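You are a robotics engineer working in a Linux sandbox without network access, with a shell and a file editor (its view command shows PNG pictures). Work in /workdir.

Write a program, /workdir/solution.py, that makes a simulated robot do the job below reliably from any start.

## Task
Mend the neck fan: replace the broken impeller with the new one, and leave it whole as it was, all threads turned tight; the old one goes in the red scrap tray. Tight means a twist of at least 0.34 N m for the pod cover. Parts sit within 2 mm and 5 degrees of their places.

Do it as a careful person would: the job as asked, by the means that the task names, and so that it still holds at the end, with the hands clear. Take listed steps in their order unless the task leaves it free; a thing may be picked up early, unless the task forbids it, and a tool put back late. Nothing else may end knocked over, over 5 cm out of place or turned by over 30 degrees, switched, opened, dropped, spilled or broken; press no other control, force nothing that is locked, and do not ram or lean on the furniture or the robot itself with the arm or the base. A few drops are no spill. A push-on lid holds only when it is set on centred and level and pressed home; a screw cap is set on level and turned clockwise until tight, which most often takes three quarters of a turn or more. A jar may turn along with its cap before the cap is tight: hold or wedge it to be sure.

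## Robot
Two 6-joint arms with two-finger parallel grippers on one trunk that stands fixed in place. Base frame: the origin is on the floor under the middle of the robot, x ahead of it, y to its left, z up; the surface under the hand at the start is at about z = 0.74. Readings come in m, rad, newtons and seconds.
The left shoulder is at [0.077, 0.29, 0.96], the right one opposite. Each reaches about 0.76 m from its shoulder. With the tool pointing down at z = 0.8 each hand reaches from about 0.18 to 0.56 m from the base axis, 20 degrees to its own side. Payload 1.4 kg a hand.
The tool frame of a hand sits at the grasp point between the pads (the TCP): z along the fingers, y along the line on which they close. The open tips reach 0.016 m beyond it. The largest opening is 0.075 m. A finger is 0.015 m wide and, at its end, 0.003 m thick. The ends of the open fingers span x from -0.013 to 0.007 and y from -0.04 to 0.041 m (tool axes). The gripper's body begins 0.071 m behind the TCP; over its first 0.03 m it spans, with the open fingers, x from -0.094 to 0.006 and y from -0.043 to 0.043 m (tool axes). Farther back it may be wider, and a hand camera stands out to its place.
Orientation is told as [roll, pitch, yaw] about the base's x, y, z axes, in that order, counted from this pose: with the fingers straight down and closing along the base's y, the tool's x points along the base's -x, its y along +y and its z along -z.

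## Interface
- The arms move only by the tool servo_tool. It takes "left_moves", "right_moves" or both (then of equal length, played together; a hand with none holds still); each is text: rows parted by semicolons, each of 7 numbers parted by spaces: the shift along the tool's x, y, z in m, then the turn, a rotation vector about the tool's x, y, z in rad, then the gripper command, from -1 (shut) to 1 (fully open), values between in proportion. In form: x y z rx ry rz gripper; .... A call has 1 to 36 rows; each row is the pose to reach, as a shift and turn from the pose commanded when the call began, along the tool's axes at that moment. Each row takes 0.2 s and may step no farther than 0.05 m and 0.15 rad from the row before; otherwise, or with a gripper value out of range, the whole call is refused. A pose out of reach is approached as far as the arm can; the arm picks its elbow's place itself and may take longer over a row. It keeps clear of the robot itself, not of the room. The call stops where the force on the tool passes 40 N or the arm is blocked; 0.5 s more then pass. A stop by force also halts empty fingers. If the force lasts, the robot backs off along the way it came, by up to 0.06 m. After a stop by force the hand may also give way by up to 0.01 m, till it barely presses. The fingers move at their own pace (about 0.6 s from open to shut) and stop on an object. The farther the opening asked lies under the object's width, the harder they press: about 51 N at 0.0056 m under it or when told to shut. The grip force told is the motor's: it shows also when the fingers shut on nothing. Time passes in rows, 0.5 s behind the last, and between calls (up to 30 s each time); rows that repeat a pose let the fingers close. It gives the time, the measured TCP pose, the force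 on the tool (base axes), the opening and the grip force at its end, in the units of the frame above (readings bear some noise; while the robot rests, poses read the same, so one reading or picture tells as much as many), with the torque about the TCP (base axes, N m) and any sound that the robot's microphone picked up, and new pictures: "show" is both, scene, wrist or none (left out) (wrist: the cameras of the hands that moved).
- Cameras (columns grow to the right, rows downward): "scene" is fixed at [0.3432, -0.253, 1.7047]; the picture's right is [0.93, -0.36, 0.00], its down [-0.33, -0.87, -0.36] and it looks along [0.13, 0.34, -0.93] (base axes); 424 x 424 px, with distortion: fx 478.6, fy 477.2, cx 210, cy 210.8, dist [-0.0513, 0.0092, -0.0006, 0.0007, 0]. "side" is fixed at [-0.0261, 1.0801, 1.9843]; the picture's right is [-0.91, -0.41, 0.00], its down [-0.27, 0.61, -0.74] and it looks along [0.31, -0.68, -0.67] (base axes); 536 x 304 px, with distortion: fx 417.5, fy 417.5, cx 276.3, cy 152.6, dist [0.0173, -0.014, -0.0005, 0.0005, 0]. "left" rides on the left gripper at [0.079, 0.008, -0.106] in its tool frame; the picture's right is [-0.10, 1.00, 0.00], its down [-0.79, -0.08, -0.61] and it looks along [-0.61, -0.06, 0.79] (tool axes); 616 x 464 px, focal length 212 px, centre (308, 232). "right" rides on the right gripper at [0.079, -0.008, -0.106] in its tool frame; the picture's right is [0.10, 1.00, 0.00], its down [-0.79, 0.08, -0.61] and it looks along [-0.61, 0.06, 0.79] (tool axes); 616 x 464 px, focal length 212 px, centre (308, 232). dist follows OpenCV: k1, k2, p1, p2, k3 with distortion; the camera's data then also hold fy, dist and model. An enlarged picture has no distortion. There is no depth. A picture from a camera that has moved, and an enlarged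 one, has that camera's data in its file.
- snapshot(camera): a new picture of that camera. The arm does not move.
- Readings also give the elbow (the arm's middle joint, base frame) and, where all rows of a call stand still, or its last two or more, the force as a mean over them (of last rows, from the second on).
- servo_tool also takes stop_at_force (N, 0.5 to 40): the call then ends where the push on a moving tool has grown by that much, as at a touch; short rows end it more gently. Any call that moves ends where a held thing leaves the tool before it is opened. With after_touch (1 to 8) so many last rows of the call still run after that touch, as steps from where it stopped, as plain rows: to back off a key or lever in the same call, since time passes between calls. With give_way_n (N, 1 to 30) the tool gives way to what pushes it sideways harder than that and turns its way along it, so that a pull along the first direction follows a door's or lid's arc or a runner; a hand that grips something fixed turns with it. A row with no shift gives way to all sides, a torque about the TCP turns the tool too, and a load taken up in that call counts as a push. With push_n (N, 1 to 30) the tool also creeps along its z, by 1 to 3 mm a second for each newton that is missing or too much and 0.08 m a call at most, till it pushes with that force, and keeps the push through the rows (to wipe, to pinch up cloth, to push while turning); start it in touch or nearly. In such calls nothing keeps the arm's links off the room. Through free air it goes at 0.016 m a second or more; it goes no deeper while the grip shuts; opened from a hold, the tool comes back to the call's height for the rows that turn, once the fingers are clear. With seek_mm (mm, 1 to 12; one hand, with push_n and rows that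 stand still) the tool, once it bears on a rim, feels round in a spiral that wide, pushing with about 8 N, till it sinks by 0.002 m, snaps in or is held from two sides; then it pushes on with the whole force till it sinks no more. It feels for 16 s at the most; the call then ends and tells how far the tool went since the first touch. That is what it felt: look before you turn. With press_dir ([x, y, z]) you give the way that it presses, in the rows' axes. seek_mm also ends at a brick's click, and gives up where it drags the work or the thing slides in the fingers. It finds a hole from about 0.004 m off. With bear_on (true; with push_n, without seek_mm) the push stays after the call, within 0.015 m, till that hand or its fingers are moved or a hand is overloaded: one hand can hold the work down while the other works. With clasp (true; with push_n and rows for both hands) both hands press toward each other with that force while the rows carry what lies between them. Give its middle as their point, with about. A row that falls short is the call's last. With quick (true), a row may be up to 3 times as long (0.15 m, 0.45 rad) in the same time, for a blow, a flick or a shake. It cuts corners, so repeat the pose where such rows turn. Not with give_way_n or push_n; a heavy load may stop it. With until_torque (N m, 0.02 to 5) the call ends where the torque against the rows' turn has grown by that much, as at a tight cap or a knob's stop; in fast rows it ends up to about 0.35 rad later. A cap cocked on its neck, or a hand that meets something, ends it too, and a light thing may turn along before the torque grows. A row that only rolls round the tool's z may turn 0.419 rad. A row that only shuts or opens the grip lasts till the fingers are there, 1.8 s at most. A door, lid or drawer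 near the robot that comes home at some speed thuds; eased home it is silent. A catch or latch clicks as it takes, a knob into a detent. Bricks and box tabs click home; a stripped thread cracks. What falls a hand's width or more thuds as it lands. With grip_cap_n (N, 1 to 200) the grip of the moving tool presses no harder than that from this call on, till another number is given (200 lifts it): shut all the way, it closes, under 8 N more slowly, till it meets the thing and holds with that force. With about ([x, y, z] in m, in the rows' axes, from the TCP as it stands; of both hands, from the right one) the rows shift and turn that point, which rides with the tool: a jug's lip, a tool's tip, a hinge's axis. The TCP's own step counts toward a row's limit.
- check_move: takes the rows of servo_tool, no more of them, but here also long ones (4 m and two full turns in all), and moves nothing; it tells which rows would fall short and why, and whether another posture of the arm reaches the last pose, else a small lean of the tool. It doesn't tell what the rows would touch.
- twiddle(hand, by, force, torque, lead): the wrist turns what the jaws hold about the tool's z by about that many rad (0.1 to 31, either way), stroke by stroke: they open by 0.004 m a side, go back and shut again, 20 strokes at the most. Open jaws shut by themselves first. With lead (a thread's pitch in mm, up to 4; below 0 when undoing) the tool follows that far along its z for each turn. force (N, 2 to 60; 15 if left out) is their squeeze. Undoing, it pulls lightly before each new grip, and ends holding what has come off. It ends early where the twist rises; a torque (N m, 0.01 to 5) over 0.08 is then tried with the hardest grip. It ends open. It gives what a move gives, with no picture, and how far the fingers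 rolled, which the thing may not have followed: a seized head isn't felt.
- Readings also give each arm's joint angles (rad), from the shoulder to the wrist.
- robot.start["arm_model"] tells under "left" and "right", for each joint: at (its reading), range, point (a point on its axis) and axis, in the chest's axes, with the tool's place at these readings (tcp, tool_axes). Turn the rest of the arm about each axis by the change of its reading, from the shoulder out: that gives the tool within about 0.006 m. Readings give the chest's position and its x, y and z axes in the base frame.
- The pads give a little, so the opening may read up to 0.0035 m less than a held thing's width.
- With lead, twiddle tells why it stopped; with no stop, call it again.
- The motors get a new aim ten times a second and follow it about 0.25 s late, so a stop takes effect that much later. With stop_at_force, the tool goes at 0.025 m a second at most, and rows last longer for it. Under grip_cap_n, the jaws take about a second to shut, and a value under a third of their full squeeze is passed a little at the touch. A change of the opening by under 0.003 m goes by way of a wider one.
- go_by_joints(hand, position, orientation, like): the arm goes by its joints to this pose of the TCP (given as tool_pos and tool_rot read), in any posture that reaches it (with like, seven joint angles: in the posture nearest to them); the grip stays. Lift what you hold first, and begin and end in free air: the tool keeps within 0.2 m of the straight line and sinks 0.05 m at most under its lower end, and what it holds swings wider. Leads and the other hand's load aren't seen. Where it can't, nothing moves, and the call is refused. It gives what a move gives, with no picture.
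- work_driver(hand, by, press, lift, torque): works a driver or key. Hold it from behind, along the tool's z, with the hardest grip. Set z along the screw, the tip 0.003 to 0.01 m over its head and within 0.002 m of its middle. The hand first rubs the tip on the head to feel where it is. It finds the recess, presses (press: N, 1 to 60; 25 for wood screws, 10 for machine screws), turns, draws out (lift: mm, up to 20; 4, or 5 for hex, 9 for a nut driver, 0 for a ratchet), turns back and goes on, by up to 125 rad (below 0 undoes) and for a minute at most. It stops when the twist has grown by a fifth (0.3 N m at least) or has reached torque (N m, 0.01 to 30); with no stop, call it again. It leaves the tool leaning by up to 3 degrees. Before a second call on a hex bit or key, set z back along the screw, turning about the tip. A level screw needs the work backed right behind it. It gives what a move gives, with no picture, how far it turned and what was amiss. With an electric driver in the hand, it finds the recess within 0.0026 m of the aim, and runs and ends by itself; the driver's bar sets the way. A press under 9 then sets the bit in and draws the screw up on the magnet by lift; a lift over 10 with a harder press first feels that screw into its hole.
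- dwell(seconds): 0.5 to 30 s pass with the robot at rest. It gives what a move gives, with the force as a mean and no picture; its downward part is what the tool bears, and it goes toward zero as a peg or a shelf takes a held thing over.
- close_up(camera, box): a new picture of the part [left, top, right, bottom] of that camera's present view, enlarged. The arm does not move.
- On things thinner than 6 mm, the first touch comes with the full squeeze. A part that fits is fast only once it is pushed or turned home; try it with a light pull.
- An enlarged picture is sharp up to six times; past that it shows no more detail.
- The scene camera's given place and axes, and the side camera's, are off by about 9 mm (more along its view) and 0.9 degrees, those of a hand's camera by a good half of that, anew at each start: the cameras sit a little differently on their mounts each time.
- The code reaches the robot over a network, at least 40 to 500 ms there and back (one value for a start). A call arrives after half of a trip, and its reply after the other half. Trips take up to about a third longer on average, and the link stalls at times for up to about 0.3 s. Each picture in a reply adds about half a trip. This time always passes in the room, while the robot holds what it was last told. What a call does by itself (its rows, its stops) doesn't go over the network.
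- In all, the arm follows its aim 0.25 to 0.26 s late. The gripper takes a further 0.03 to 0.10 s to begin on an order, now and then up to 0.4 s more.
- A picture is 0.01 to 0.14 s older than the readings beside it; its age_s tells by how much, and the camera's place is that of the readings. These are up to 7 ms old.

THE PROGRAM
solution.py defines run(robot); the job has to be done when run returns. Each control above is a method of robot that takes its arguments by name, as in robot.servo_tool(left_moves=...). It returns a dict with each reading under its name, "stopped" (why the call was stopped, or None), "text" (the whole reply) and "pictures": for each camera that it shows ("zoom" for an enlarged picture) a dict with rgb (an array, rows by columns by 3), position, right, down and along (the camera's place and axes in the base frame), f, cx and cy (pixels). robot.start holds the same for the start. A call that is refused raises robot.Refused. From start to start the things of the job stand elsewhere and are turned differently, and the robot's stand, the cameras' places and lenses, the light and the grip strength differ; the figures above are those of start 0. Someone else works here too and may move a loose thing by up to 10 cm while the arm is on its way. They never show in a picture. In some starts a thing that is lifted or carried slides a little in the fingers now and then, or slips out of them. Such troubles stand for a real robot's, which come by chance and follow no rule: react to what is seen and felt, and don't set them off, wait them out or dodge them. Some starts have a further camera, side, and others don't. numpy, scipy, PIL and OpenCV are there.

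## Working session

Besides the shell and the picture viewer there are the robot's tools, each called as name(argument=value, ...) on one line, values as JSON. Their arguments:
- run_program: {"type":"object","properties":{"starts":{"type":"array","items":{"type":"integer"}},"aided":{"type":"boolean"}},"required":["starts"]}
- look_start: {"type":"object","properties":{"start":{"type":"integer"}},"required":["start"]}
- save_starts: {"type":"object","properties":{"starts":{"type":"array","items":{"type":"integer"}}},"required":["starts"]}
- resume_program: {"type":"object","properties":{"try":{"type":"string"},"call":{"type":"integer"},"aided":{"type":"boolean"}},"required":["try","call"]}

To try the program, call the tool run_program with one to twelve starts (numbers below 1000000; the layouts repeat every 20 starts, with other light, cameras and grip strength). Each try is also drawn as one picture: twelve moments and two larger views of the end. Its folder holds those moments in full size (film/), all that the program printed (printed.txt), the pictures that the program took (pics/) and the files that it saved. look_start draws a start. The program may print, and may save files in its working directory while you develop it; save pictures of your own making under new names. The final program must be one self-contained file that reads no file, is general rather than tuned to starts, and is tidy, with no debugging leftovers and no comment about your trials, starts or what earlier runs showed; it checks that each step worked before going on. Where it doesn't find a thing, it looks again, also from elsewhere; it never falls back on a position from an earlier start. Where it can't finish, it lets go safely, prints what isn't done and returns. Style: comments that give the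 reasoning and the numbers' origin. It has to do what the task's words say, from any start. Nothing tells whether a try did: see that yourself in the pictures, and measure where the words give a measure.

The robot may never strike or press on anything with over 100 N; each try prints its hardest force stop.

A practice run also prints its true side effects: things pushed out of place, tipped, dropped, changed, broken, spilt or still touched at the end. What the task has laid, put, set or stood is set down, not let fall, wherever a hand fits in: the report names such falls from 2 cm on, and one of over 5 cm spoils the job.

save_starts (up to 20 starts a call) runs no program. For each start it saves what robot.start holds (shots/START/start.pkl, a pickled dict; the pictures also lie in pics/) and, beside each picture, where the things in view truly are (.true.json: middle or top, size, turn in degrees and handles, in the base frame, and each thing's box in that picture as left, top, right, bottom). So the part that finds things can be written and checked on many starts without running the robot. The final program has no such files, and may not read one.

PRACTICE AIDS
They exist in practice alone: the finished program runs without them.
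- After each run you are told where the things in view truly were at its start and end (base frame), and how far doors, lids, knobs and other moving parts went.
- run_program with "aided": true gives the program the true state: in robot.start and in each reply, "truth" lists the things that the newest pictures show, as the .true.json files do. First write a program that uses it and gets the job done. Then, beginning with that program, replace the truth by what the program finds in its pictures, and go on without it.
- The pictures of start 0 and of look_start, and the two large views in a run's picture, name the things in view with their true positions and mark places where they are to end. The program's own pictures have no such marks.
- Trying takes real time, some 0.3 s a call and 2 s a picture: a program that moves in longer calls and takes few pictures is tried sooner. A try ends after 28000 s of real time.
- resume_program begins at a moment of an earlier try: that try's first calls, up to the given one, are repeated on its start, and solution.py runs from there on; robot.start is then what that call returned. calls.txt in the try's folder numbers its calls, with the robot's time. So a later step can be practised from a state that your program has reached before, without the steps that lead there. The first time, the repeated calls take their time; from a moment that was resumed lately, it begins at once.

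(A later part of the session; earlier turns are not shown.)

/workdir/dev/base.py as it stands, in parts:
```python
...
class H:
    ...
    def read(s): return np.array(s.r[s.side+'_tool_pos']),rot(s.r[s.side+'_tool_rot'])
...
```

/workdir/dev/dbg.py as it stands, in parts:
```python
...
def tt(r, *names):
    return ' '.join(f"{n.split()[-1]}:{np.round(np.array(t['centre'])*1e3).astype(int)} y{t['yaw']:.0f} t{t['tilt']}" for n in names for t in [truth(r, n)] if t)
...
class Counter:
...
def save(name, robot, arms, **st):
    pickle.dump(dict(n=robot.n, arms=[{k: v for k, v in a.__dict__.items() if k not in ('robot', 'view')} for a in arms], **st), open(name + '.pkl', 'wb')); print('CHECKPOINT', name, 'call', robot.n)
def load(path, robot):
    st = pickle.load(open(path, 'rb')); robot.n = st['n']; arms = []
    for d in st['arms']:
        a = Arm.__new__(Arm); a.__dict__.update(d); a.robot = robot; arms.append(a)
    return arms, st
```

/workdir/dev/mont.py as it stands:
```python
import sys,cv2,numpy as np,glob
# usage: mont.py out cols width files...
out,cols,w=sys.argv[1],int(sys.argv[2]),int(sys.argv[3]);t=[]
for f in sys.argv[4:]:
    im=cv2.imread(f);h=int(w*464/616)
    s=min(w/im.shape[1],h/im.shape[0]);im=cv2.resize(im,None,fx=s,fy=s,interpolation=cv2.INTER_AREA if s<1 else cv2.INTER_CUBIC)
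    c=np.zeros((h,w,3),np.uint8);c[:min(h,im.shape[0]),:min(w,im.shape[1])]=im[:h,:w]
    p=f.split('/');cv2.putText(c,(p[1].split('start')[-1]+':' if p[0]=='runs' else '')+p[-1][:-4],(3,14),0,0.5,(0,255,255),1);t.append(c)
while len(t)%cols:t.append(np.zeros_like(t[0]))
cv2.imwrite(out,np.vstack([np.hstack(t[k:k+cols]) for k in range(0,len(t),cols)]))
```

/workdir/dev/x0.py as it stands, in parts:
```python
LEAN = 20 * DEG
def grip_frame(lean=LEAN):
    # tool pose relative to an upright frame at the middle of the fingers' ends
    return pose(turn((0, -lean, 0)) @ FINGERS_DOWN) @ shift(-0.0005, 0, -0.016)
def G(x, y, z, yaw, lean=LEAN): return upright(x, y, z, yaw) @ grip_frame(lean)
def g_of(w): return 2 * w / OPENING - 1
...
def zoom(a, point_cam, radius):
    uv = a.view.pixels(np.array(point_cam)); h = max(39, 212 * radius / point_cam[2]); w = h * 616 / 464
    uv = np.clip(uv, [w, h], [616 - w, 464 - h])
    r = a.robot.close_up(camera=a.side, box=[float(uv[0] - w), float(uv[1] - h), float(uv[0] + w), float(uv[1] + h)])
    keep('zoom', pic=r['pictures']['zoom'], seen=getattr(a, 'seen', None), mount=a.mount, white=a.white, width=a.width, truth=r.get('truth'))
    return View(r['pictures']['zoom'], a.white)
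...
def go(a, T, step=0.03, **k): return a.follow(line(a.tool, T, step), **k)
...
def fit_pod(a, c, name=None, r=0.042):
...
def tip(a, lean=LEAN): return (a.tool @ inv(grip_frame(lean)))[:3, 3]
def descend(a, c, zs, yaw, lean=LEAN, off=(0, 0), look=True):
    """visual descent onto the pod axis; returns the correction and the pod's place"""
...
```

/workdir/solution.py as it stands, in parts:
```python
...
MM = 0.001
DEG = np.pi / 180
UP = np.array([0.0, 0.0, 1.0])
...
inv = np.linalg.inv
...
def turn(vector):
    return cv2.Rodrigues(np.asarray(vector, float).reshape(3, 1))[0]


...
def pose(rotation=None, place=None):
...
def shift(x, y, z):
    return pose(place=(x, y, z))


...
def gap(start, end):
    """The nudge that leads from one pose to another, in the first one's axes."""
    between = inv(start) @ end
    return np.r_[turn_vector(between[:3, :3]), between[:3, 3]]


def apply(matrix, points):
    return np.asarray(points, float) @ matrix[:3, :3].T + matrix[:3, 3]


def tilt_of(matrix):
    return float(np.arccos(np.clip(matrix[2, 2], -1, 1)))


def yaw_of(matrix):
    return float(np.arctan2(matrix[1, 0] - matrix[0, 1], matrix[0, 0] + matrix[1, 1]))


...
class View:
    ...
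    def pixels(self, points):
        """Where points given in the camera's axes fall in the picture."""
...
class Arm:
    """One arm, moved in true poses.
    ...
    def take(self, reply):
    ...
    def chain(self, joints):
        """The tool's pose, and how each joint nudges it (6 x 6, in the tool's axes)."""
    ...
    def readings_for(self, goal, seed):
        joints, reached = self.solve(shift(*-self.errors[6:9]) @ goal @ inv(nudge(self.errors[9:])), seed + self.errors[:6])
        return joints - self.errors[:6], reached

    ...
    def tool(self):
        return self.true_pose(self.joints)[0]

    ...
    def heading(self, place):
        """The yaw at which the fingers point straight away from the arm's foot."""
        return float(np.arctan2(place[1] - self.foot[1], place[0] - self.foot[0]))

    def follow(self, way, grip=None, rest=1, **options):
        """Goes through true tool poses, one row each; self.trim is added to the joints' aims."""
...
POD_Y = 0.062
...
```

run_program(starts=[5], aided=true)

```text
start 5: the program ran to its end; ended at 58 s after 45 calls; force stops 0; side effects: none; picture: runs/013_start5/film.png
truly, at the start (base frame, m): new impeller middle [0.319, -0.065, 0.752], turned -59.0 degrees; pod cover middle [0.455, -0.027, 0.78], turned -90.0 degrees; broken impeller middle [0.455, -0.027, 0.768], turned -90.0 degrees; red scrap tray top [0.538, -0.173, 0.744], turned 30.0 degrees; pink fan box middle [0.385, -0.376, 0.778], turned -91.0 degrees; red scrap tray middle [0.538, -0.173, 0.755], turned 30.0 degrees; neck fan body middle [0.522, 0.035, 0.769], turned -90.0 degrees; purple fan box middle [0.385, -0.462, 0.778], turned -90.0 degrees; scent pad middle [0.503, 0.355, 0.745], turned -90.0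 degrees; yellow key middle [0.363, 0.425, 0.745], turned -90.0 degrees; shipping label middle [0.568, -0.49, 0.815], turned -90.0 degrees; blue cell middle [0.453, 0.423, 0.754], turned -90.0 degrees; white lead box middle [0.398, -0.541, 0.76], turned -89.0 degrees; scent cap middle [0.568, 0.355, 0.745], turned -90.0 degrees; label feeder middle [0.594, -0.49, 0.777], turned -90.0 degrees; white key middle [0.363, 0.48, 0.745], turned -90.0 degrees
truly, at the end (base frame, m): new impeller middle [0.319, -0.065, 0.752], turned -59.0 degrees; retaining knob middle [0.455, -0.028, 0.778], turned -90.0 degrees; pod cover middle [0.413, -0.159, 0.752], turned 29.0 degrees; broken impeller middle [0.455, -0.027, 0.768], turned -90.0 degrees; red scrap tray top [0.538, -0.173, 0.744], turned 30.0 degrees; neck fan body middle [0.521, 0.034, 0.769], turned -90.0 degrees; red scrap tray middle [0.538, -0.173, 0.755], turned 30.0 degrees; blue cell middle [0.453, 0.423, 0.754], turned -90.0 degrees; scent pad middle [0.503, 0.355, 0.745], turned -90.0 degrees; strap eye middle [0.356, 0.535, 0.749], turned -90.0 degrees; scent cap middle [0.568, 0.355, 0.745], turned -90.0 degrees; leaflet middle [0.802, -0.121, 0.873], turned -82.0 degrees; pink fan box middle [0.385, -0.376, 0.778], turned -91.0 degrees; small rotor middle [0.568, 0.44, 0.751], turned -90.0 degrees; purple fan box middle [0.385, -0.462, 0.778], turned -90.0 degrees
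0.75 0.6 ] sd [0.14 0.31 0.25]
  sight [50, 39, 9, 2, 28] x [-0.08  0.12  0.1 ] [ 0.96 -1.63  0.23] sd [0.21 0.29 0.33]
[70] [-0.    0.   -0.    0.    0.    0.01]
  sight [48, 20, 11, 43, 29, 34, 32] x [3.46 1.87 0.19] [ -2.02 -10.86   0.71] sd [0.33 0.35 0.37]
  sight [50, 2, 11, 49, 27] x [-0.25  0.34  0.04] [0.09 2.26 0.03] sd [0.32 0.22 0.38]
  sight [50, 26, 8, 31, 34] x [0.21 0.08 0.14] [-0.61 -0.89  0.55] sd [0.15 0.28 0.25]
  sight [50, 2, 9, 35, 21] x [ 0.07  0.17 -0.1 ] [1.08 1.16 0.61] sd [0.22 0.29 0.36]
  se [ 0.4  -0.01  0.02] [1.44 1.28 0.87]
 t 31.6 tip [454.38 -27.86 773.89] yaw 64.1 tilt 0.3 F [-7.4 -3.7  0.4] M [ 0.05 -0.09 -0.1 ] w 0.0587 26.3  []
cover:[455 -27 782] y-10 t1 body:[521  35 770] y-90 t1
 t 41.6 tip [453.9  -28.73 775.96] yaw 64.2 tilt 0.3 F [-5.8 -2.5  0.2] M [-0.04 -0.04 -0.06] w 0.0588 25.4  []
cover:[454 -29 784] y69 t0 body:[521  34 769] y-90 t0
lift t 43.3 tip [453.59 -28.61 780.94] yaw 64.2 tilt 0.5 F [-1.1  0.4 -2. ] M [ 0.03 -0.05  0.  ] w 0.0588 25.1  []
cover:[454 -29 788] y69 t1 body:[521  34 769] y-90 t0
down t 51.2 tip [ 411.42 -159.41  744.46] yaw 24.7 tilt 0.6 F [ 0.8 -0.2  1.8] M [-0.05  0.02  0.05] w 0.0588 25.5 stopped in row 11 (right hand): the force on the tool changed by as much as was asked; the commanded pose now lies on the row's line, as far along as the tool got ["stopped in row 11 (right hand): the force on the tool changed by as much as was asked; the commanded pose now lies on the row's line, as far along as the tool got"]
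cover:[ 413 -159  752] y29 t0 body:[521  34 769] y-90 t0
  pod [53, 37, 31, 60] [456.18 -28.16   0.72] [ 0.13 -0.24]
  err [ 1.03 -1.02  2.18]
  pod [53, 37, 33, 59] [455.36 -28.73  -0.27] [-0.03 -0.13]
  err [-0.22 -0.14 -1.77]
CHECKPOINT c1 call 42
0 True left hand would fall short: row 1 (row 1: the arm would meet the other arm; short by 0.048 m and 0.0 rad; no clear posture reaches the last pose from here; it does with the tool turned by [-0.244, 0.017, -0.087] rad about the base axes)
-15 True left hand would fall short: row 1 (row 1: the arm would meet the other arm; short by 0.041 m and 0.035 rad; no clear posture reaches the last pose from here; it does with the tool turned by [-0.244, 0.07, -0.087] rad about the base axes)
-30 True left hand would fall short: row 1 (row 1: the arm would meet the other arm; short by 0.031 m and 0.052 rad; no clear posture reaches the last pose from here; it does with the tool turned by [-0.209, 0.14, -0.07] rad about the base axes)
```

```bash
cd /workdir; cat > dev/x6.py <<'EOF'
import re
def H(x, y, z, yaw, lean, side): return pose(turn((-side, 0, 0)), (x, y, z)) @ G(0, 0, 0, yaw, lean)
def run(robot):
    robot = Counter(robot)
    (a, b), S = load('/workdir/runs/013_start5/c1.pkl', robot); fan, c, h = S['fan'], S['c'], S['h']
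    for ry, rl in ((0, 20), (35, 20), (35, 30)):
        go(a, G(c[0], c[1], 0.80, ry * DEG, rl * DEG))
        for yaw in (20, -10, -40, -70):
            out = []
            for lean, side in ((20, 0), (30, 0), (20, 15), (20, 30), (10, 40)):
                goal = H(c[0], c[1] + 2 * POD_Y - 0.02, 0.808, yaw * DEG, lean * DEG, side * DEG)
                q, ok = b.readings_for(goal, b.joints); s = gap(b.command, b.chain(q)[0])
                if not ok: out.append('--'); continue
                r = robot.check_move(left_moves=' '.join('%.5f' % v for v in (*s[3:], *s[:3], -1)))
                m = re.search(r'short by ([\d.]+)', r['text']); out.append((m.group(1) + ('o' if 'other arm' in r['text'] else '?')) if m else 'ok')
            print(ry, rl, yaw, out)
    print(r['text'], r.keys())
EOF
cat src/[1-4]0_*.py dev/dbg.py dev/x0.py dev/x6.py > solution.py
```

```text
(no output)
```

resume_program(try="013_start5", call=42, aided=true)

```text
start 5: the program ran to its end; ended at 68 s after 63 calls; force stops 0; side effects: none; picture: runs/014_start5/film.png
truly, at the start (base frame, m): new impeller middle [0.319, -0.065, 0.752], turned -59.0 degrees; pod cover middle [0.455, -0.027, 0.78], turned -90.0 degrees; broken impeller middle [0.455, -0.027, 0.768], turned -90.0 degrees; red scrap tray top [0.538, -0.173, 0.744], turned 30.0 degrees; pink fan box middle [0.385, -0.376, 0.778], turned -91.0 degrees; red scrap tray middle [0.538, -0.173, 0.755], turned 30.0 degrees; neck fan body middle [0.522, 0.035, 0.769], turned -90.0 degrees; purple fan box middle [0.385, -0.462, 0.778], turned -90.0 degrees; scent pad middle [0.503, 0.355, 0.745], turned -90.0 degrees; yellow key middle [0.363, 0.425, 0.745], turned -90.0 degrees; shipping label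 middle [0.568, -0.49, 0.815], turned -90.0 degrees; blue cell middle [0.453, 0.423, 0.754], turned -90.0 degrees; white lead box middle [0.398, -0.541, 0.76], turned -89.0 degrees; scent cap middle [0.568, 0.355, 0.745], turned -90.0 degrees; label feeder middle [0.594, -0.49, 0.777], turned -90.0 degrees; white key middle [0.363, 0.48, 0.745], turned -90.0 degrees
truly, at the end (base frame, m): new impeller middle [0.319, -0.065, 0.752], turned -59.0 degrees; retaining knob middle [0.455, -0.027, 0.778], turned -89.0 degrees; pod cover middle [0.412, -0.159, 0.752], turned 29.0 degrees; broken impeller middle [0.455, -0.027, 0.768], turned -90.0 degrees; red scrap tray top [0.538, -0.173, 0.744], turned 30.0 degrees; neck fan body middle [0.521, 0.036, 0.769], turned -89.0 degrees; red scrap tray middle [0.538, -0.173, 0.755], turned 30.0 degrees; yellow key middle [0.363, 0.425, 0.745], turned -90.0 degrees; blue cell middle [0.453, 0.423, 0.754], turned -90.0 degrees; white key middle [0.363, 0.48, 0.745], turned -90.0 degrees; scent pad middle [0.503, 0.355, 0.745], turned -90.0 degrees; strap eye middle [0.356, 0.535, 0.749], turned -90.0 degrees; key board middle [0.453, 0.512, 0.758], turned -90.0 degrees; pink fan box middle [0.385, -0.376, 0.778], turned -91.0 degrees; scent cap middle [0.568, 0.355, 0.745], turned -90.0 degrees; leaflet middle [0.802, -0.121, 0.873], turned -82.0 degrees
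0 20 20 ['0.061o', '0.061o', 'ok', 'ok', 'ok']
0 20 -10 ['0.047o', '0.039o', 'ok', 'ok', 'ok']
0 20 -40 ['0.031o', '0.01o', 'ok', 'ok', 'ok']
0 20 -70 ['0.017o', 'ok', 'ok', 'ok', 'ok']
35 20 20 ['0.048o', '0.048o', 'ok', 'ok', 'ok']
35 20 -10 ['0.031o', '0.021o', 'ok', 'ok', 'ok']
35 20 -40 ['0.011o', 'ok', 'ok', 'ok', 'ok']
35 20 -70 ['ok', 'ok', 'ok', 'ok', 'ok']
35 30 20 ['ok', '0.038o', 'ok', 'ok', 'ok']
35 30 -10 ['ok', 'ok', 'ok', 'ok', 'ok']
35 30 -40 ['ok', 'ok', 'ok', 'ok', 'ok']
35 30 -70 ['ok', 'ok', 'ok', 'ok', 'ok']
every row is in reach dict_keys(['stopped', 'text', 'every row is in reach', 'truth', 'pictures'])
```

```bash
cd /workdir; cat >> dev/x0.py <<'EOF'
def H(x, y, z, yaw, lean, side): return pose(turn((-side, 0, 0)), (x, y, z)) @ G(0, 0, 0, yaw, lean)
def down_in_tool(a): return [float(v) for v in a.tool[:3, :3].T @ -UP]
def st(a, tag='', lean=LEAN):
    t = a.tool @ inv(grip_frame(lean))
    print(tag, 't', a.reply['t'], 'tip', (t[:3, 3] / MM).round(1), 'yaw %.1f tilt %.1f' % (yaw_of(t) / DEG, tilt_of(t) / DEG), 'F', a.force, 'M', a.moment, 'w', a.width, a.reply[a.side + '_grasp_force'], [l[:150] for l in a.reply['text'].split('\n') if not l.startswith(('left_', 'right_', 'chest', 't:', 'left joints', 'right joints', 'truth'))])
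EOF
cat > dev/x6.py <<'EOF'
def run(robot):
    robot = Counter(robot)
    (a, b), S = load('/workdir/runs/013_start5/c1.pkl', robot); fan, c, h = S['fan'], S['c'], S['h']
    N = ('retaining knob', 'broken impeller', 'neck fan body')
    L = 25 * DEG; y = 25 * DEG
    go(a, G(c[0], c[1], 0.81, y, L))
    b.grip = -1; o = c + [0, 2 * POD_Y - 0.02, 0]
    for z in (0.83, 0.80): go(b, H(o[0], o[1], z, b.heading(o), 20 * DEG, 15 * DEG))
    go(b, H(o[0], o[1], 0.785, b.heading(o), 20 * DEG, 15 * DEG), step=0.002, stop_at_force=6); st(b, 'touch')
    b.follow([], rest=5, push_n=25, bear_on=True, press_dir=down_in_tool(b)); st(b, 'bear')
    aim, p = descend(a, c, (0.80, 0.794, 0.79), y, L, off=(0.003, 0))
    go(a, G(*(aim + [0, 0, 0.7805]), y, L)); st(a, 'at', L); p = fit_pod(a, p, 'at.png')
    a.follow([], grip=-1, rest=5, grip_cap_n=40); st(a, 'closed', L)
    save('c2', robot, [a, b], fan=fan, c=c, h=h, aim=aim, p=p)
    for k in range(1, 12):
        a.follow([G(*(aim + [0, 0, 0.7805 + 0.002 * k]), y, L)], show='wrist'); st(a, '', L); print(tt(a.reply, *N), a.reply['left_contact_force'])
    go(a, G(*(aim + [0, 0, 0.82]), y, L)); fit_pod(a, p, 'off.png', 0.05)
    save('c3', robot, [a, b], fan=fan, c=c, h=h, aim=aim, p=p)
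EOF
cat src/[1-4]0_*.py dev/dbg.py dev/x0.py dev/x6.py > solution.py
```

```text
(no output)
```

resume_program(try="013_start5", call=42, aided=true)

```text
start 5: the program crashed; ended at 66 s after 6 calls; force stops 0; side effects: nf body is still touched; picture: runs/015_start5/film.png
truly, at the start (base frame, m): new impeller middle [0.319, -0.065, 0.752], turned -59.0 degrees; pod cover middle [0.455, -0.027, 0.78], turned -90.0 degrees; broken impeller middle [0.455, -0.027, 0.768], turned -90.0 degrees; red scrap tray top [0.538, -0.173, 0.744], turned 30.0 degrees; pink fan box middle [0.385, -0.376, 0.778], turned -91.0 degrees; red scrap tray middle [0.538, -0.173, 0.755], turned 30.0 degrees; neck fan body middle [0.522, 0.035, 0.769], turned -90.0 degrees; purple fan box middle [0.385, -0.462, 0.778], turned -90.0 degrees; scent pad middle [0.503, 0.355, 0.745], turned -90.0 degrees; yellow key middle [0.363, 0.425, 0.745], turned -90.0 degrees; shipping label middle [0.568, -0.49, 0.815], turned -90.0 degrees; blue cell middle [0.453, 0.423, 0.754], turned -90.0 degrees; white lead box middle [0.398, -0.541, 0.76], turned -89.0 degrees; scent cap middle [0.568, 0.355, 0.745], turned -90.0 degrees; label feeder middle [0.594, -0.49, 0.777], turned -90.0 degrees; white key middle [0.363, 0.48, 0.745], turned -90.0 degrees
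truly, at the end (base frame, m): new impeller middle [0.319, -0.065, 0.752], turned -59.0 degrees; retaining knob middle [0.456, -0.028, 0.778], turned -90.0 degrees; pod cover middle [0.412, -0.159, 0.752], turned 29.0 degrees; broken impeller middle [0.456, -0.027, 0.768], turned -90.0 degrees; red scrap tray top [0.538, -0.173, 0.744], turned 30.0 degrees; neck fan body middle [0.522, 0.035, 0.769], turned -90.0 degrees; red scrap tray middle [0.538, -0.173, 0.755], turned 30.0 degrees; scent pad middle [0.503, 0.355, 0.745], turned -90.0 degrees; scent cap middle [0.568, 0.355, 0.745], turned -90.0 degrees; blue cell middle [0.453, 0.423, 0.754], turned -90.0 degrees; pink fan box middle [0.385, -0.376, 0.778], turned -91.0 degrees; yellow key middle [0.363, 0.425, 0.745], turned -90.0 degrees; leaflet middle [0.802, -0.121, 0.873], turned -82.0 degrees; small rotor middle [0.568, 0.44, 0.751], turned -90.0 degrees; white key middle [0.363, 0.48, 0.745], turned -90.0 degrees; key board middle [0.453, 0.512, 0.758], turned -90.0 degrees
touch t 63.6 tip [461.6  81.3 801.3] yaw -28.8 tilt 14.4 F [ 2.  -0.3 -0.4] M [ 0.01 -0.04 -0.01] w 0.0002 39.8 ["stopped in row 2 (left hand): the force on the tool changed by as much as was asked; the commanded pose now lies on the row's line, as far along as th"]
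bear t 65.2 tip [460.3  80.3 790.9] yaw -29.0 tilt 15.9 F [-2.98  4.28 17.36] M [-0.07 -0.06 -0.09] w 0.0002 39.6 []
Traceback (most recent call last):
  File "solution.py", line 582, in run
    aim, p = descend(a, c, (0.80, 0.794, 0.79), y, L, off=(0.003, 0))
             ~~~~~~~^^^^^^^^^^^^^^^^^^^^^^^^^^^^^^^^^^^^^^^^^^^^^^^^^
  File "solution.py", line 561, in descend
    p = fit_pod(a, p, name=f'pod{a.robot.n}.png')
  File "solution.py", line 539, in fit_pod
    v = zoom(a, apply(inv(cam), [c[0], c[1], 0.775]), r)
  File "solution.py", line 503, in zoom
    uv = a.view.pixels(np.array(point_cam)); h = max(39, 212 * radius / point_cam[2]); w = h * 616 / 464
         ^^^^^^
AttributeError: 'Arm' object has no attribute 'view'
```

```bash
cd /workdir; cat runs/015_start5/printed.txt; ls runs/015_start5/*.png; python3 dev/mont.py v/a.png 3 616 runs/015_start5/pod*.png runs/015_start5/at.png runs/015_start5/off.png
```

```text
touch t 63.6 tip [461.6  81.3 801.3] yaw -28.8 tilt 14.4 F [ 2.  -0.3 -0.4] M [ 0.01 -0.04 -0.01] w 0.0002 39.8 ["stopped in row 2 (left hand): the force on the tool changed by as much as was asked; the commanded pose now lies on the row's line, as far along as th"]
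bear t 65.2 tip [460.3  80.3 790.9] yaw -29.0 tilt 15.9 F [-2.98  4.28 17.36] M [-0.07 -0.06 -0.09] w 0.0002 39.6 []
Traceback (most recent call last):
  File "solution.py", line 582, in run
    aim, p = descend(a, c, (0.80, 0.794, 0.79), y, L, off=(0.003, 0))
             ~~~~~~~^^^^^^^^^^^^^^^^^^^^^^^^^^^^^^^^^^^^^^^^^^^^^^^^^
  File "solution.py", line 561, in descend
    p = fit_pod(a, p, name=f'pod{a.robot.n}.png')
  File "solution.py", line 539, in fit_pod
    v = zoom(a, apply(inv(cam), [c[0], c[1], 0.775]), r)
  File "solution.py", line 503, in zoom
    uv = a.view.pixels(np.array(point_cam)); h = max(39, 212 * radius / point_cam[2]); w = h * 616 / 464
         ^^^^^^
AttributeError: 'Arm' object has no attribute 'view'
runs/015_start5/film.png[ WARN:0@0.010] global loadsave.cpp:275 findDecoder imread_('runs/015_start5/pod*.png'): can't open/read file: check file path/integrity
Traceback (most recent call last):
  File "/workdir/dev/mont.py", line 6, in <module>
    s=min(w/im.shape[1],h/im.shape[0]);im=cv2.resize(im,None,fx=s,fy=s,interpolation=cv2.INTER_AREA if s<1 else cv2.INTER_CUBIC)
            ^^^^^^^^
AttributeError: 'NoneType' object has no attribute 'shape'
```

```bash
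cd /workdir; python3 - <<'EOF'
s=open('dev/x0.py').read()
s=s.replace("uv = a.view.pixels(np.array(point_cam)); h","uv = np.array(point_cam[:2]) / point_cam[2] * 212.3 + [308, 232]; h")
open('dev/x0.py','w').write(s)
s=open('dev/x6.py').read()
s=s.replace("""    go(b, H(o[0], o[1], 0.785, b.heading(o), 20 * DEG, 15 * DEG), step=0.002, stop_at_force=6); st(b, 'touch')\n""","")
s=s.replace("rest=5, push_n=25","rest=8, push_n=25")
open('dev/x6.py','w').write(s)
EOF
cat src/[1-4]0_*.py dev/dbg.py dev/x0.py dev/x6.py > solution.py
```

```text
(no output)
```

resume_program(try="013_start5", call=42, aided=true)

```text
start 5: the program ran to its end; ended at 85 s after 26 calls; force stops 0; side effects: nf body is still touched; nf knob is still touched; picture: runs/016_start5/film.png
truly, at the start (base frame, m): new impeller middle [0.319, -0.065, 0.752], turned -59.0 degrees; pod cover middle [0.455, -0.027, 0.78], turned -90.0 degrees; broken impeller middle [0.455, -0.027, 0.768], turned -90.0 degrees; red scrap tray top [0.538, -0.173, 0.744], turned 30.0 degrees; pink fan box middle [0.385, -0.376, 0.778], turned -91.0 degrees; red scrap tray middle [0.538, -0.173, 0.755], turned 30.0 degrees; neck fan body middle [0.522, 0.035, 0.769], turned -90.0 degrees; purple fan box middle [0.385, -0.462, 0.778], turned -90.0 degrees; scent pad middle [0.503, 0.355, 0.745], turned -90.0 degrees; yellow key middle [0.363, 0.425, 0.745], turned -90.0 degrees; shipping label middle [0.568, -0.49, 0.815], turned -90.0 degrees; blue cell middle [0.453, 0.423, 0.754], turned -90.0 degrees; white lead box middle [0.398, -0.541, 0.76], turned -89.0 degrees; scent cap middle [0.568, 0.355, 0.745], turned -90.0 degrees; label feeder middle [0.594, -0.49, 0.777], turned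 -90.0 degrees; white key middle [0.363, 0.48, 0.745], turned -90.0 degrees
truly, at the end (base frame, m): new impeller middle [0.319, -0.065, 0.752], turned -59.0 degrees; retaining knob middle [0.456, -0.027, 0.813], turned -90.0 degrees; pod cover middle [0.412, -0.159, 0.752], turned 29.0 degrees; broken impeller middle [0.456, -0.027, 0.768], turned -90.0 degrees; red scrap tray top [0.538, -0.173, 0.744], turned 30.0 degrees; neck fan body middle [0.522, 0.035, 0.769], turned -90.0 degrees; red scrap tray middle [0.538, -0.173, 0.755], turned 30.0 degrees; scent pad middle [0.503, 0.355, 0.745], turned -90.0 degrees; scent cap middle [0.568, 0.355, 0.745], turned -90.0 degrees; blue cell middle [0.453, 0.423, 0.754], turned -90.0 degrees; leaflet middle [0.802, -0.121, 0.873], turned -82.0 degrees; yellow key middle [0.363, 0.425, 0.745], turned -90.0 degrees; pink fan box middle [0.385, -0.376, 0.778], turned -91.0 degrees; small rotor middle [0.568, 0.44, 0.751], turned -90.0 degrees; white key middle [0.363, 0.48, 0.745], turned -90.0 degrees; key board middle [0.453, 0.512, 0.758], turned -90.0 degrees
 0.8 F [-4.81 -3.48  2.37] M [ 0.04 -0.05 -0.02] w 0.0114 37.0 []
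CHECKPOINT c2 call 55
 t 72.9 tip [459.1 -25.6 780.5] yaw 24.4 tilt 0.6 F [ 2.6  1.  -0.3] M [-0.03  0.   -0.02] w 0.0114 36.9 []
knob:[456 -28 778] y-90 t0 impeller:[456 -27 768] y-90 t0 body:[522  35 769] y-90 t0 [-6.2, 9.2, 27.7]
 t 74.0 tip [459.6 -24.9 782. ] yaw 24.4 tilt 0.6 F [ 5.6  2.7 -2.3] M [ 0.05 -0.05 -0.05] w 0.0114 36.5 ['heard: pop']
knob:[456 -27 779] y-90 t0 impeller:[456 -27 768] y-90 t0 body:[522  35 769] y-90 t0 [-7.8, 8.9, 26.8]
 t 75.0 tip [459.3 -25.5 782.8] yaw 24.3 tilt 0.8 F [ 1.5 -0.1 -1.7] M [0.03 0.   0.02] w 0.0114 36.4 []
knob:[456 -28 779] y-90 t0 impeller:[456 -27 768] y-90 t0 body:[522  35 769] y-90 t0 [-6.4, 9.1, 26.6]
 t 76.1 tip [459.3 -25.  785.5] yaw 24.4 tilt 0.7 F [ 0.8  1.1 -1.6] M [ 0.05 -0.05 -0.01] w 0.0114 36.2 []
knob:[456 -27 782] y-90 t0 impeller:[456 -27 768] y-90 t0 body:[522  35 769] y-90 t0 [-6.9, 8.5, 26.5]
 t 77.2 tip [459.1 -24.8 787.3] yaw 24.5 tilt 0.6 F [ 1.8  0.1 -2. ] M [ 0.03 -0.05  0.01] w 0.0113 37.5 []
knob:[456 -27 784] y-90 t0 impeller:[456 -27 768] y-90 t0 body:[522  35 769] y-90 t0 [-6.6, 8.7, 26.8]
 t 78.2 tip [459.2 -24.9 789.5] yaw 24.4 tilt 0.6 F [ 0.1  0.7 -3.1] M [ 0.02 -0.04 -0.01] w 0.0113 36.7 []
knob:[456 -27 786] y-90 t0 impeller:[456 -27 768] y-90 t0 body:[522  35 769] y-90 t0 [-6.2, 8.2, 27.6]
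 t 79.3 tip [459.1 -25.1 791.3] yaw 24.4 tilt 0.6 F [-0.7 -1.4 -3.2] M [ 0.06 -0.01  0.02] w 0.0113 37.4 []
knob:[456 -28 788] y-90 t0 impeller:[456 -27 768] y-90 t0 body:[522  35 769] y-90 t0 [-6.1, 8.0, 26.9]
 t 80.3 tip [459.5 -25.5 793.5] yaw 24.4 tilt 0.6 F [-0.2  0.4 -2.4] M [ 0.05 -0.04 -0.02] w 0.0113 36.6 []
knob:[456 -27 790] y-90 t0 impeller:[456 -27 768] y-90 t0 body:[522  35 769] y-90 t0 [-6.7, 9.5, 26.6]
 t 81.4 tip [458.8 -25.3 795.4] yaw 24.4 tilt 0.7 F [ 0.3 -1.1 -2.2] M [ 0.01 -0.07  0.01] w 0.0113 36.5 []
knob:[456 -28 792] y-90 t0 impeller:[456 -27 768] y-90 t0 body:[522  35 769] y-90 t0 [-6.3, 8.5, 27.1]
 t 82.5 tip [459.1 -25.4 797.2] yaw 24.4 tilt 0.7 F [ 0.3 -0.1 -2.3] M [ 0.01 -0.08  0.  ] w 0.0113 36.4 []
knob:[456 -28 794] y-90 t0 impeller:[456 -27 768] y-90 t0 body:[522  35 769] y-90 t0 [-6.7, 8.1, 27.6]
 t 83.6 tip [459.4 -25.5 799.3] yaw 24.4 tilt 0.6 F [ 0.   0.  -2.3] M [-0.02  0.   -0.01] w 0.0113 36.2 []
knob:[456 -28 796] y-90 t0 impeller:[456 -27 768] y-90 t0 body:[522  35 769] y-90 t0 [-6.3, 8.1, 28.1]
  pod [49, 34, 31, 63] [456.65 -27.34   0.24] [ 0.12 -0.29]
CHECKPOINT c3 call 68
```

```bash
cd /workdir; head -14 runs/016_start5/printed.txt; python3 dev/mont.py v/a.png 3 616 runs/016_start5/pod*.png runs/016_start5/at.png runs/016_start5/off.png
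```

```text
bear t 64.8 tip [459.7  79.8 791.5] yaw -29.1 tilt 15.8 F [-4.76  5.97 20.77] M [-0.04  0.   -0.07] w 0.0002 39.6 []
  pod [46, 35, 30, 57] [456.85 -28.03  -0.57] [ 0.03 -0.21]
  err [ 3.48  1.81 -0.62]
  pod [46, 35, 31, 56] [456.97 -28.24  -0.5 ] [ 0.03 -0.17]
  err [-0.63  0.63 -0.05]
  pod [48, 38, 29, 58] [456.38 -27.71  -0.64] [ 0.12 -0.11]
  err [-1.93 -0.21 -0.87]
at t 69.9 tip [459.2 -25.5 780.8] yaw 24.4 tilt 0.7 F [2.  1.4 2.5] M [-0.07  0.06  0.02] w 0.0177 0.0 []
  pod [49, 36, 28, 51] [455.6  -26.3    0.01] [ 0.03 -0.21]
closed t 71.9 tip [458.8 -25.4 780.1] yaw 24.3 tilt 0.8 F [-4.81 -3.48  2.37] M [ 0.04 -0.05 -0.02] w 0.0114 37.0 []
CHECKPOINT c2 call 55
 t 72.9 tip [459.1 -25.6 780.5] yaw 24.4 tilt 0.6 F [ 2.6  1.  -0.3] M [-0.03  0.   -0.02] w 0.0114 36.9 []
knob:[456 -28 778] y-90 t0 impeller:[456 -27 768] y-90 t0 body:[522  35 769] y-90 t0 [-6.2, 9.2, 27.7]
 t 74.0 tip [459.6 -24.9 782. ] yaw 24.4 tilt 0.6 F [ 5.6  2.7 -2.3] M [ 0.05 -0.05 -0.05] w 0.0114 36.5 ['heard: pop']
```

View /workdir/v/a.png

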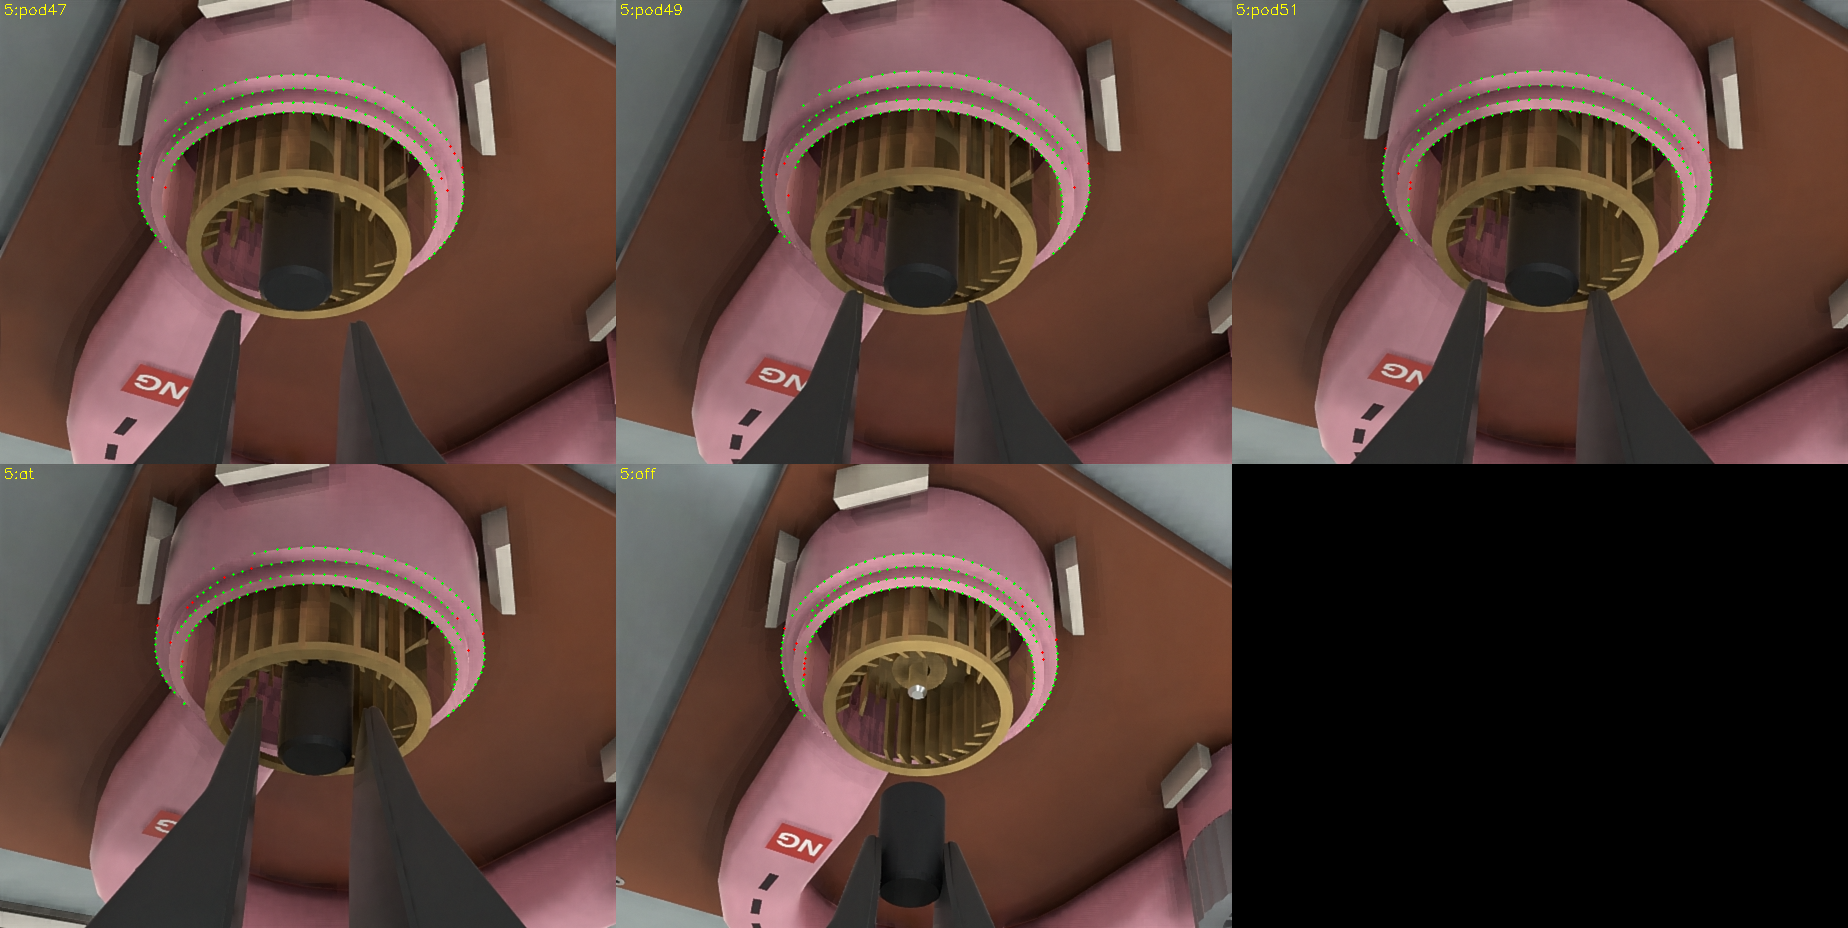

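```bash
cd /workdir; python3 - <<'EOF'
s=open('dev/x0.py').read()
s=s.replace("seen=getattr(a, 'seen', None)","seen=a.tool, n=a.robot.n")
open('dev/x0.py','w').write(s)
EOF
cat >> dev/x0.py <<'EOF'
def peek(a, p, r): return zoom(a, apply(inv(a.tool @ a.mount), p), r)
EOF
cat > dev/x7.py <<'EOF'
def run(robot):
    robot = Counter(robot)
    (a, b), S = load('/workdir/runs/016_start5/c3.pkl', robot); fan, c, h, aim, p = (S[k] for k in ('fan', 'c', 'h', 'aim', 'p'))
    N = ('retaining knob', 'broken impeller', 'new impeller', 'neck fan body')
    L = 25 * DEG; y = 25 * DEG
    b.command = b.read = Arm(robot, 'left').read; b.take(robot.start)
    go(b, shift(0, 0.01, 0.05) @ b.tool); go(b, G(0.3, 0.3, 0.95, 0))
    peek(a, tip(a, L) - [0, 0, .003], 0.02)
    K = np.array([c[0] - 0.08, c[1] - 0.05])
    for z in (0.82, 0.762): go(a, G(*K, z, y, L))
    st(a, '', L)
    a.follow([], rest=5, push_n=2, press_dir=down_in_tool(a)); st(a, 'set', L); a.command = a.read
    a.follow([], grip=g_of(0.025), rest=3); peek(a, [*K, .75], 0.02)
    for z in (0.775, 0.80): go(a, G(*K, z, y, L)); peek(a, [*K, .75], 0.02)
    print(tt(a.robot.snapshot(camera='right'), *N))
    a.grip = g_of(0.052)
    aim, p = descend(a, c, (0.80, 0.785), y, L)
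    go(a, G(*(aim + [0, 0, 0.7755]), y, L)); st(a, 'at', L)
    a.follow([], grip=-1, rest=5, grip_cap_n=15); st(a, 'closed', L); fit_pod(a, p, 'imp.png')
    go(a, G(*(aim + [0, 0, 0.812]), y, L), step=0.004); st(a, 'up', L); fit_pod(a, p, 'imp2.png', 0.055)
    T = np.array([0.53, -0.173])
    for z in (0.812, 0.767): go(a, G(*T, z, y, L))
    a.follow([], rest=5, push_n=2, press_dir=down_in_tool(a)); st(a, 'set', L); a.command = a.read
    a.follow([], grip=g_of(0.052), rest=3); go(a, G(*T, 0.82, y, L), show='wrist'); print(tt(a.reply, *N))
    for lean, yy in ((25, 25), (5, 25), (25, -10)):
        go(a, G(c[0], c[1], 0.81, yy * DEG, lean * DEG)); p = fit_pod(a, p, f'empty{lean}{yy}.png', 0.034)
    I = np.array([0.319, -0.065]); y = a.heading(I)
    for lean, z in ((0, .80), (25, .80), (25, .775)):
        go(a, G(*I, z, y, lean * DEG)); peek(a, [*I, .752], 0.032)
    save('c4', robot, [a, b], fan=fan, c=c, h=h, aim=aim, p=p, K=K, I=I)
EOF
cat src/[1-4]0_*.py dev/dbg.py dev/x0.py dev/x7.py > solution.py
```

```text
(no output)
```

resume_program(try="016_start5", call=68, aided=true)

```text
start 5: the program crashed; ended at 84 s after 0 calls; force stops 0; side effects: nf body is still touched; nf knob is still touched; picture: runs/017_start5/film.png
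truly, at the start (base frame, m): new impeller middle [0.319, -0.065, 0.752], turned -59.0 degrees; pod cover middle [0.455, -0.027, 0.78], turned -90.0 degrees; broken impeller middle [0.455, -0.027, 0.768], turned -90.0 degrees; red scrap tray top [0.538, -0.173, 0.744], turned 30.0 degrees; pink fan box middle [0.385, -0.376, 0.778], turned -91.0 degrees; red scrap tray middle [0.538, -0.173, 0.755], turned 30.0 degrees; neck fan body middle [0.522, 0.035, 0.769], turned -90.0 degrees; purple fan box middle [0.385, -0.462, 0.778], turned -90.0 degrees; scent pad middle [0.503, 0.355, 0.745], turned -90.0 degrees; yellow key middle [0.363, 0.425, 0.745], turned -90.0 degrees; shipping label middle [0.568, -0.49, 0.815], turned -90.0 degrees; blue cell middle [0.453, 0.423, 0.754], turned -90.0 degrees; white lead box middle [0.398, -0.541, 0.76], turned -89.0 degrees; scent cap middle [0.568, 0.355, 0.745], turned -90.0 degrees; label feeder middle [0.594, -0.49, 0.777], turned -90.0 degrees; white key middle [0.363, 0.48, 0.745], turned -90.0 degrees
truly, at the end (base frame, m): new impeller middle [0.319, -0.065, 0.752], turned -59.0 degrees; retaining knob middle [0.456, -0.027, 0.812], turned -90.0 degrees; pod cover middle [0.412, -0.159, 0.752], turned 29.0 degrees; broken impeller middle [0.456, -0.027, 0.768], turned -90.0 degrees; red scrap tray top [0.538, -0.173, 0.744], turned 30.0 degrees; neck fan body middle [0.522, 0.035, 0.769], turned -90.0 degrees; red scrap tray middle [0.538, -0.173, 0.755], turned 30.0 degrees; scent pad middle [0.503, 0.355, 0.745], turned -90.0 degrees; scent cap middle [0.568, 0.355, 0.745], turned -90.0 degrees; blue cell middle [0.453, 0.423, 0.754], turned -90.0 degrees; leaflet middle [0.802, -0.121, 0.873], turned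 -82.0 degrees; yellow key middle [0.363, 0.425, 0.745], turned -90.0 degrees; pink fan box middle [0.385, -0.376, 0.778], turned -91.0 degrees; small rotor middle [0.568, 0.44, 0.751], turned -90.0 degrees; white key middle [0.363, 0.48, 0.745], turned -90.0 degrees; key board middle [0.453, 0.512, 0.758], turned -90.0 degrees
Traceback (most recent call last):
  File "solution.py", line 578, in run
    b.command = b.read = Arm(robot, 'left').read; b.take(robot.start)
                         ~~~^^^^^^^^^^^^^^^
  File "solution.py", line 263, in __init__
    self.mount = inv(self.read) @ View(robot.start["pictures"][side]).told
                                       ~~~~~~~~~~~~~~~~~~~~~~~^^^^^^
KeyError: 'left'
```

```bash
cd /workdir; python3 dev/mont.py v/a.png 4 480 $(ls runs/017_start5/pics/*zoom.png | tail -14)
```

```text
(no output)
```

View /workdir/v/a.png

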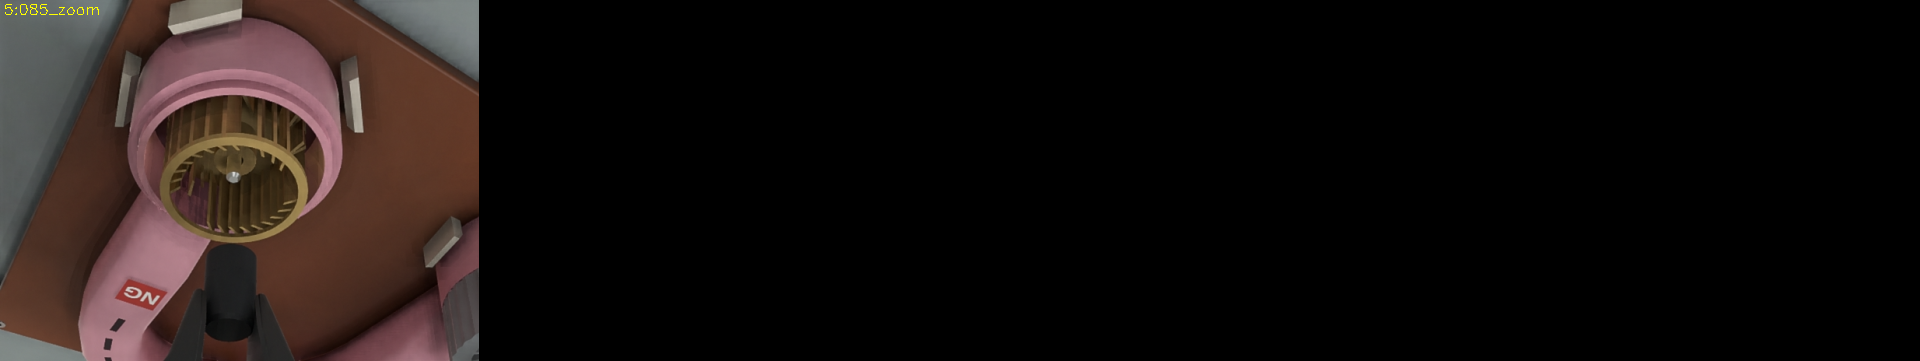

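```bash
cd /workdir; sed -i "s/    b.command = b.read = Arm(robot, 'left').read; b.take(robot.start)/    b.take(robot.start); b.command = b.read/" dev/x7.py; cat src/[1-4]0_*.py dev/dbg.py dev/x0.py dev/x7.py > solution.py
```

```text
(no output)
```

resume_program(try="016_start5", call=68, aided=true)

```text
start 5: the program ran to its end; ended at 126 s after 39 calls; force stops 0; side effects: none; picture: runs/018_start5/film.png
truly, at the start (base frame, m): new impeller middle [0.319, -0.065, 0.752], turned -59.0 degrees; pod cover middle [0.455, -0.027, 0.78], turned -90.0 degrees; broken impeller middle [0.455, -0.027, 0.768], turned -90.0 degrees; red scrap tray top [0.538, -0.173, 0.744], turned 30.0 degrees; pink fan box middle [0.385, -0.376, 0.778], turned -91.0 degrees; red scrap tray middle [0.538, -0.173, 0.755], turned 30.0 degrees; neck fan body middle [0.522, 0.035, 0.769], turned -90.0 degrees; purple fan box middle [0.385, -0.462, 0.778], turned -90.0 degrees; scent pad middle [0.503, 0.355, 0.745], turned -90.0 degrees; yellow key middle [0.363, 0.425, 0.745], turned -90.0 degrees; shipping label middle [0.568, -0.49, 0.815], turned -90.0 degrees; blue cell middle [0.453, 0.423, 0.754], turned -90.0 degrees; white lead box middle [0.398, -0.541, 0.76], turned -89.0 degrees; scent cap middle [0.568, 0.355, 0.745], turned -90.0 degrees; label feeder middle [0.594, -0.49, 0.777], turned -90.0 degrees; white key middle [0.363, 0.48, 0.745], turned -90.0 degrees
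truly, at the end (base frame, m): new impeller middle [0.319, -0.065, 0.752], turned -59.0 degrees; retaining knob middle [0.37, -0.081, 0.75], turned -89.0 degrees; pod cover middle [0.412, -0.159, 0.752], turned 29.0 degrees; broken impeller middle [0.529, -0.174, 0.756], turned -90.0 degrees; red scrap tray top [0.538, -0.173, 0.744], turned 30.0 degrees; neck fan body middle [0.522, 0.035, 0.769], turned -90.0 degrees; red scrap tray middle [0.538, -0.173, 0.755], turned 30.0 degrees; scent pad middle [0.503, 0.355, 0.745], turned -90.0 degrees; pink fan box middle [0.385, -0.376, 0.778], turned -91.0 degrees; strap eye middle [0.356, 0.535, 0.749], turned -90.0 degrees; scent cap middle [0.568, 0.355, 0.745], turned -90.0 degrees; purple fan box middle [0.385, -0.462, 0.778], turned -90.0 degrees
 t 91.3 tip [372.1 -79.5 762.3] yaw 24.9 tilt 0.5 F [ 0.  -0.1  2.1] M [-0.01  0.03  0.05] w 0.0116 36.6 []
set t 92.9 tip [372.3 -79.8 758.2] yaw 24.7 tilt 0.6 F [-0.99 -1.42  2.56] M [-0.01  0.05  0.03] w 0.0116 36.2 []
knob:[370 -81 750] y-89 t0 impeller:[456 -27 768] y-90 t0 impeller:[319 -65 752] y-59 t0 body:[522  35 769] y-90 t0
  pod [53, 36, 26, 49] [456.19 -27.71  -0.22] [ 0.04 -0.09]
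  err [1.73 0.4  1.85]
  pod [52, 34, 25, 48] [456.19 -28.09  -0.12] [ 0.01 -0.04]
  err [ 0.4   0.97 -0.53]
at t 101.1 tip [456.  -28.1 776.7] yaw 24.4 tilt 0.4 F [-0.1  0.6  2. ] M [-0.08  0.03 -0.04] w 0.0518 0.0 []
closed t 103.5 tip [456.2 -27.3 776.5] yaw 24.4 tilt 0.4 F [-1.42 -0.95  1.62] M [-0.01 -0.01  0.01] w 0.0391 12.4 []
  pod [47, 24, 26, 39] [455.55 -27.14   0.09] [ 0.06 -0.09]
up t 106.5 tip [455.7 -28.  810.6] yaw 24.5 tilt 0.4 F [ 1.2  1.2 -3. ] M [ 0.02 -0.09 -0.05] w 0.0391 12.2 []
  pod [52, 33, 28, 54] [455.9  -27.39   0.72] [ 0.07 -0.23]
set t 111.5 tip [ 528.3 -174.   763.9] yaw 24.4 tilt 0.4 F [-2.79 -0.73  3.8 ] M [-0.01  0.13 -0.01] w 0.0391 12.0 []
knob:[370 -81 750] y-89 t0 impeller:[ 529 -174  756] y-90 t0 impeller:[319 -65 752] y-59 t0 body:[522  35 769] y-90 t0
  pod [52, 37, 28, 52] [456.1  -28.    -0.37] [-0.02 -0.19]
  pod [52, 38, 30, 49] [455.87 -27.72  -0.72] [ 0.14 -0.05]
  pod [51, 39, 33, 55] [455.18 -27.07   0.68] [-0.01 -0.21]
CHECKPOINT c4 call 107
```

```bash
cd /workdir; python3 dev/mont.py v/a.png 4 480 $(ls runs/018_start5/pics/*zoom.png | tail -14)
```

```text
(no output)
```

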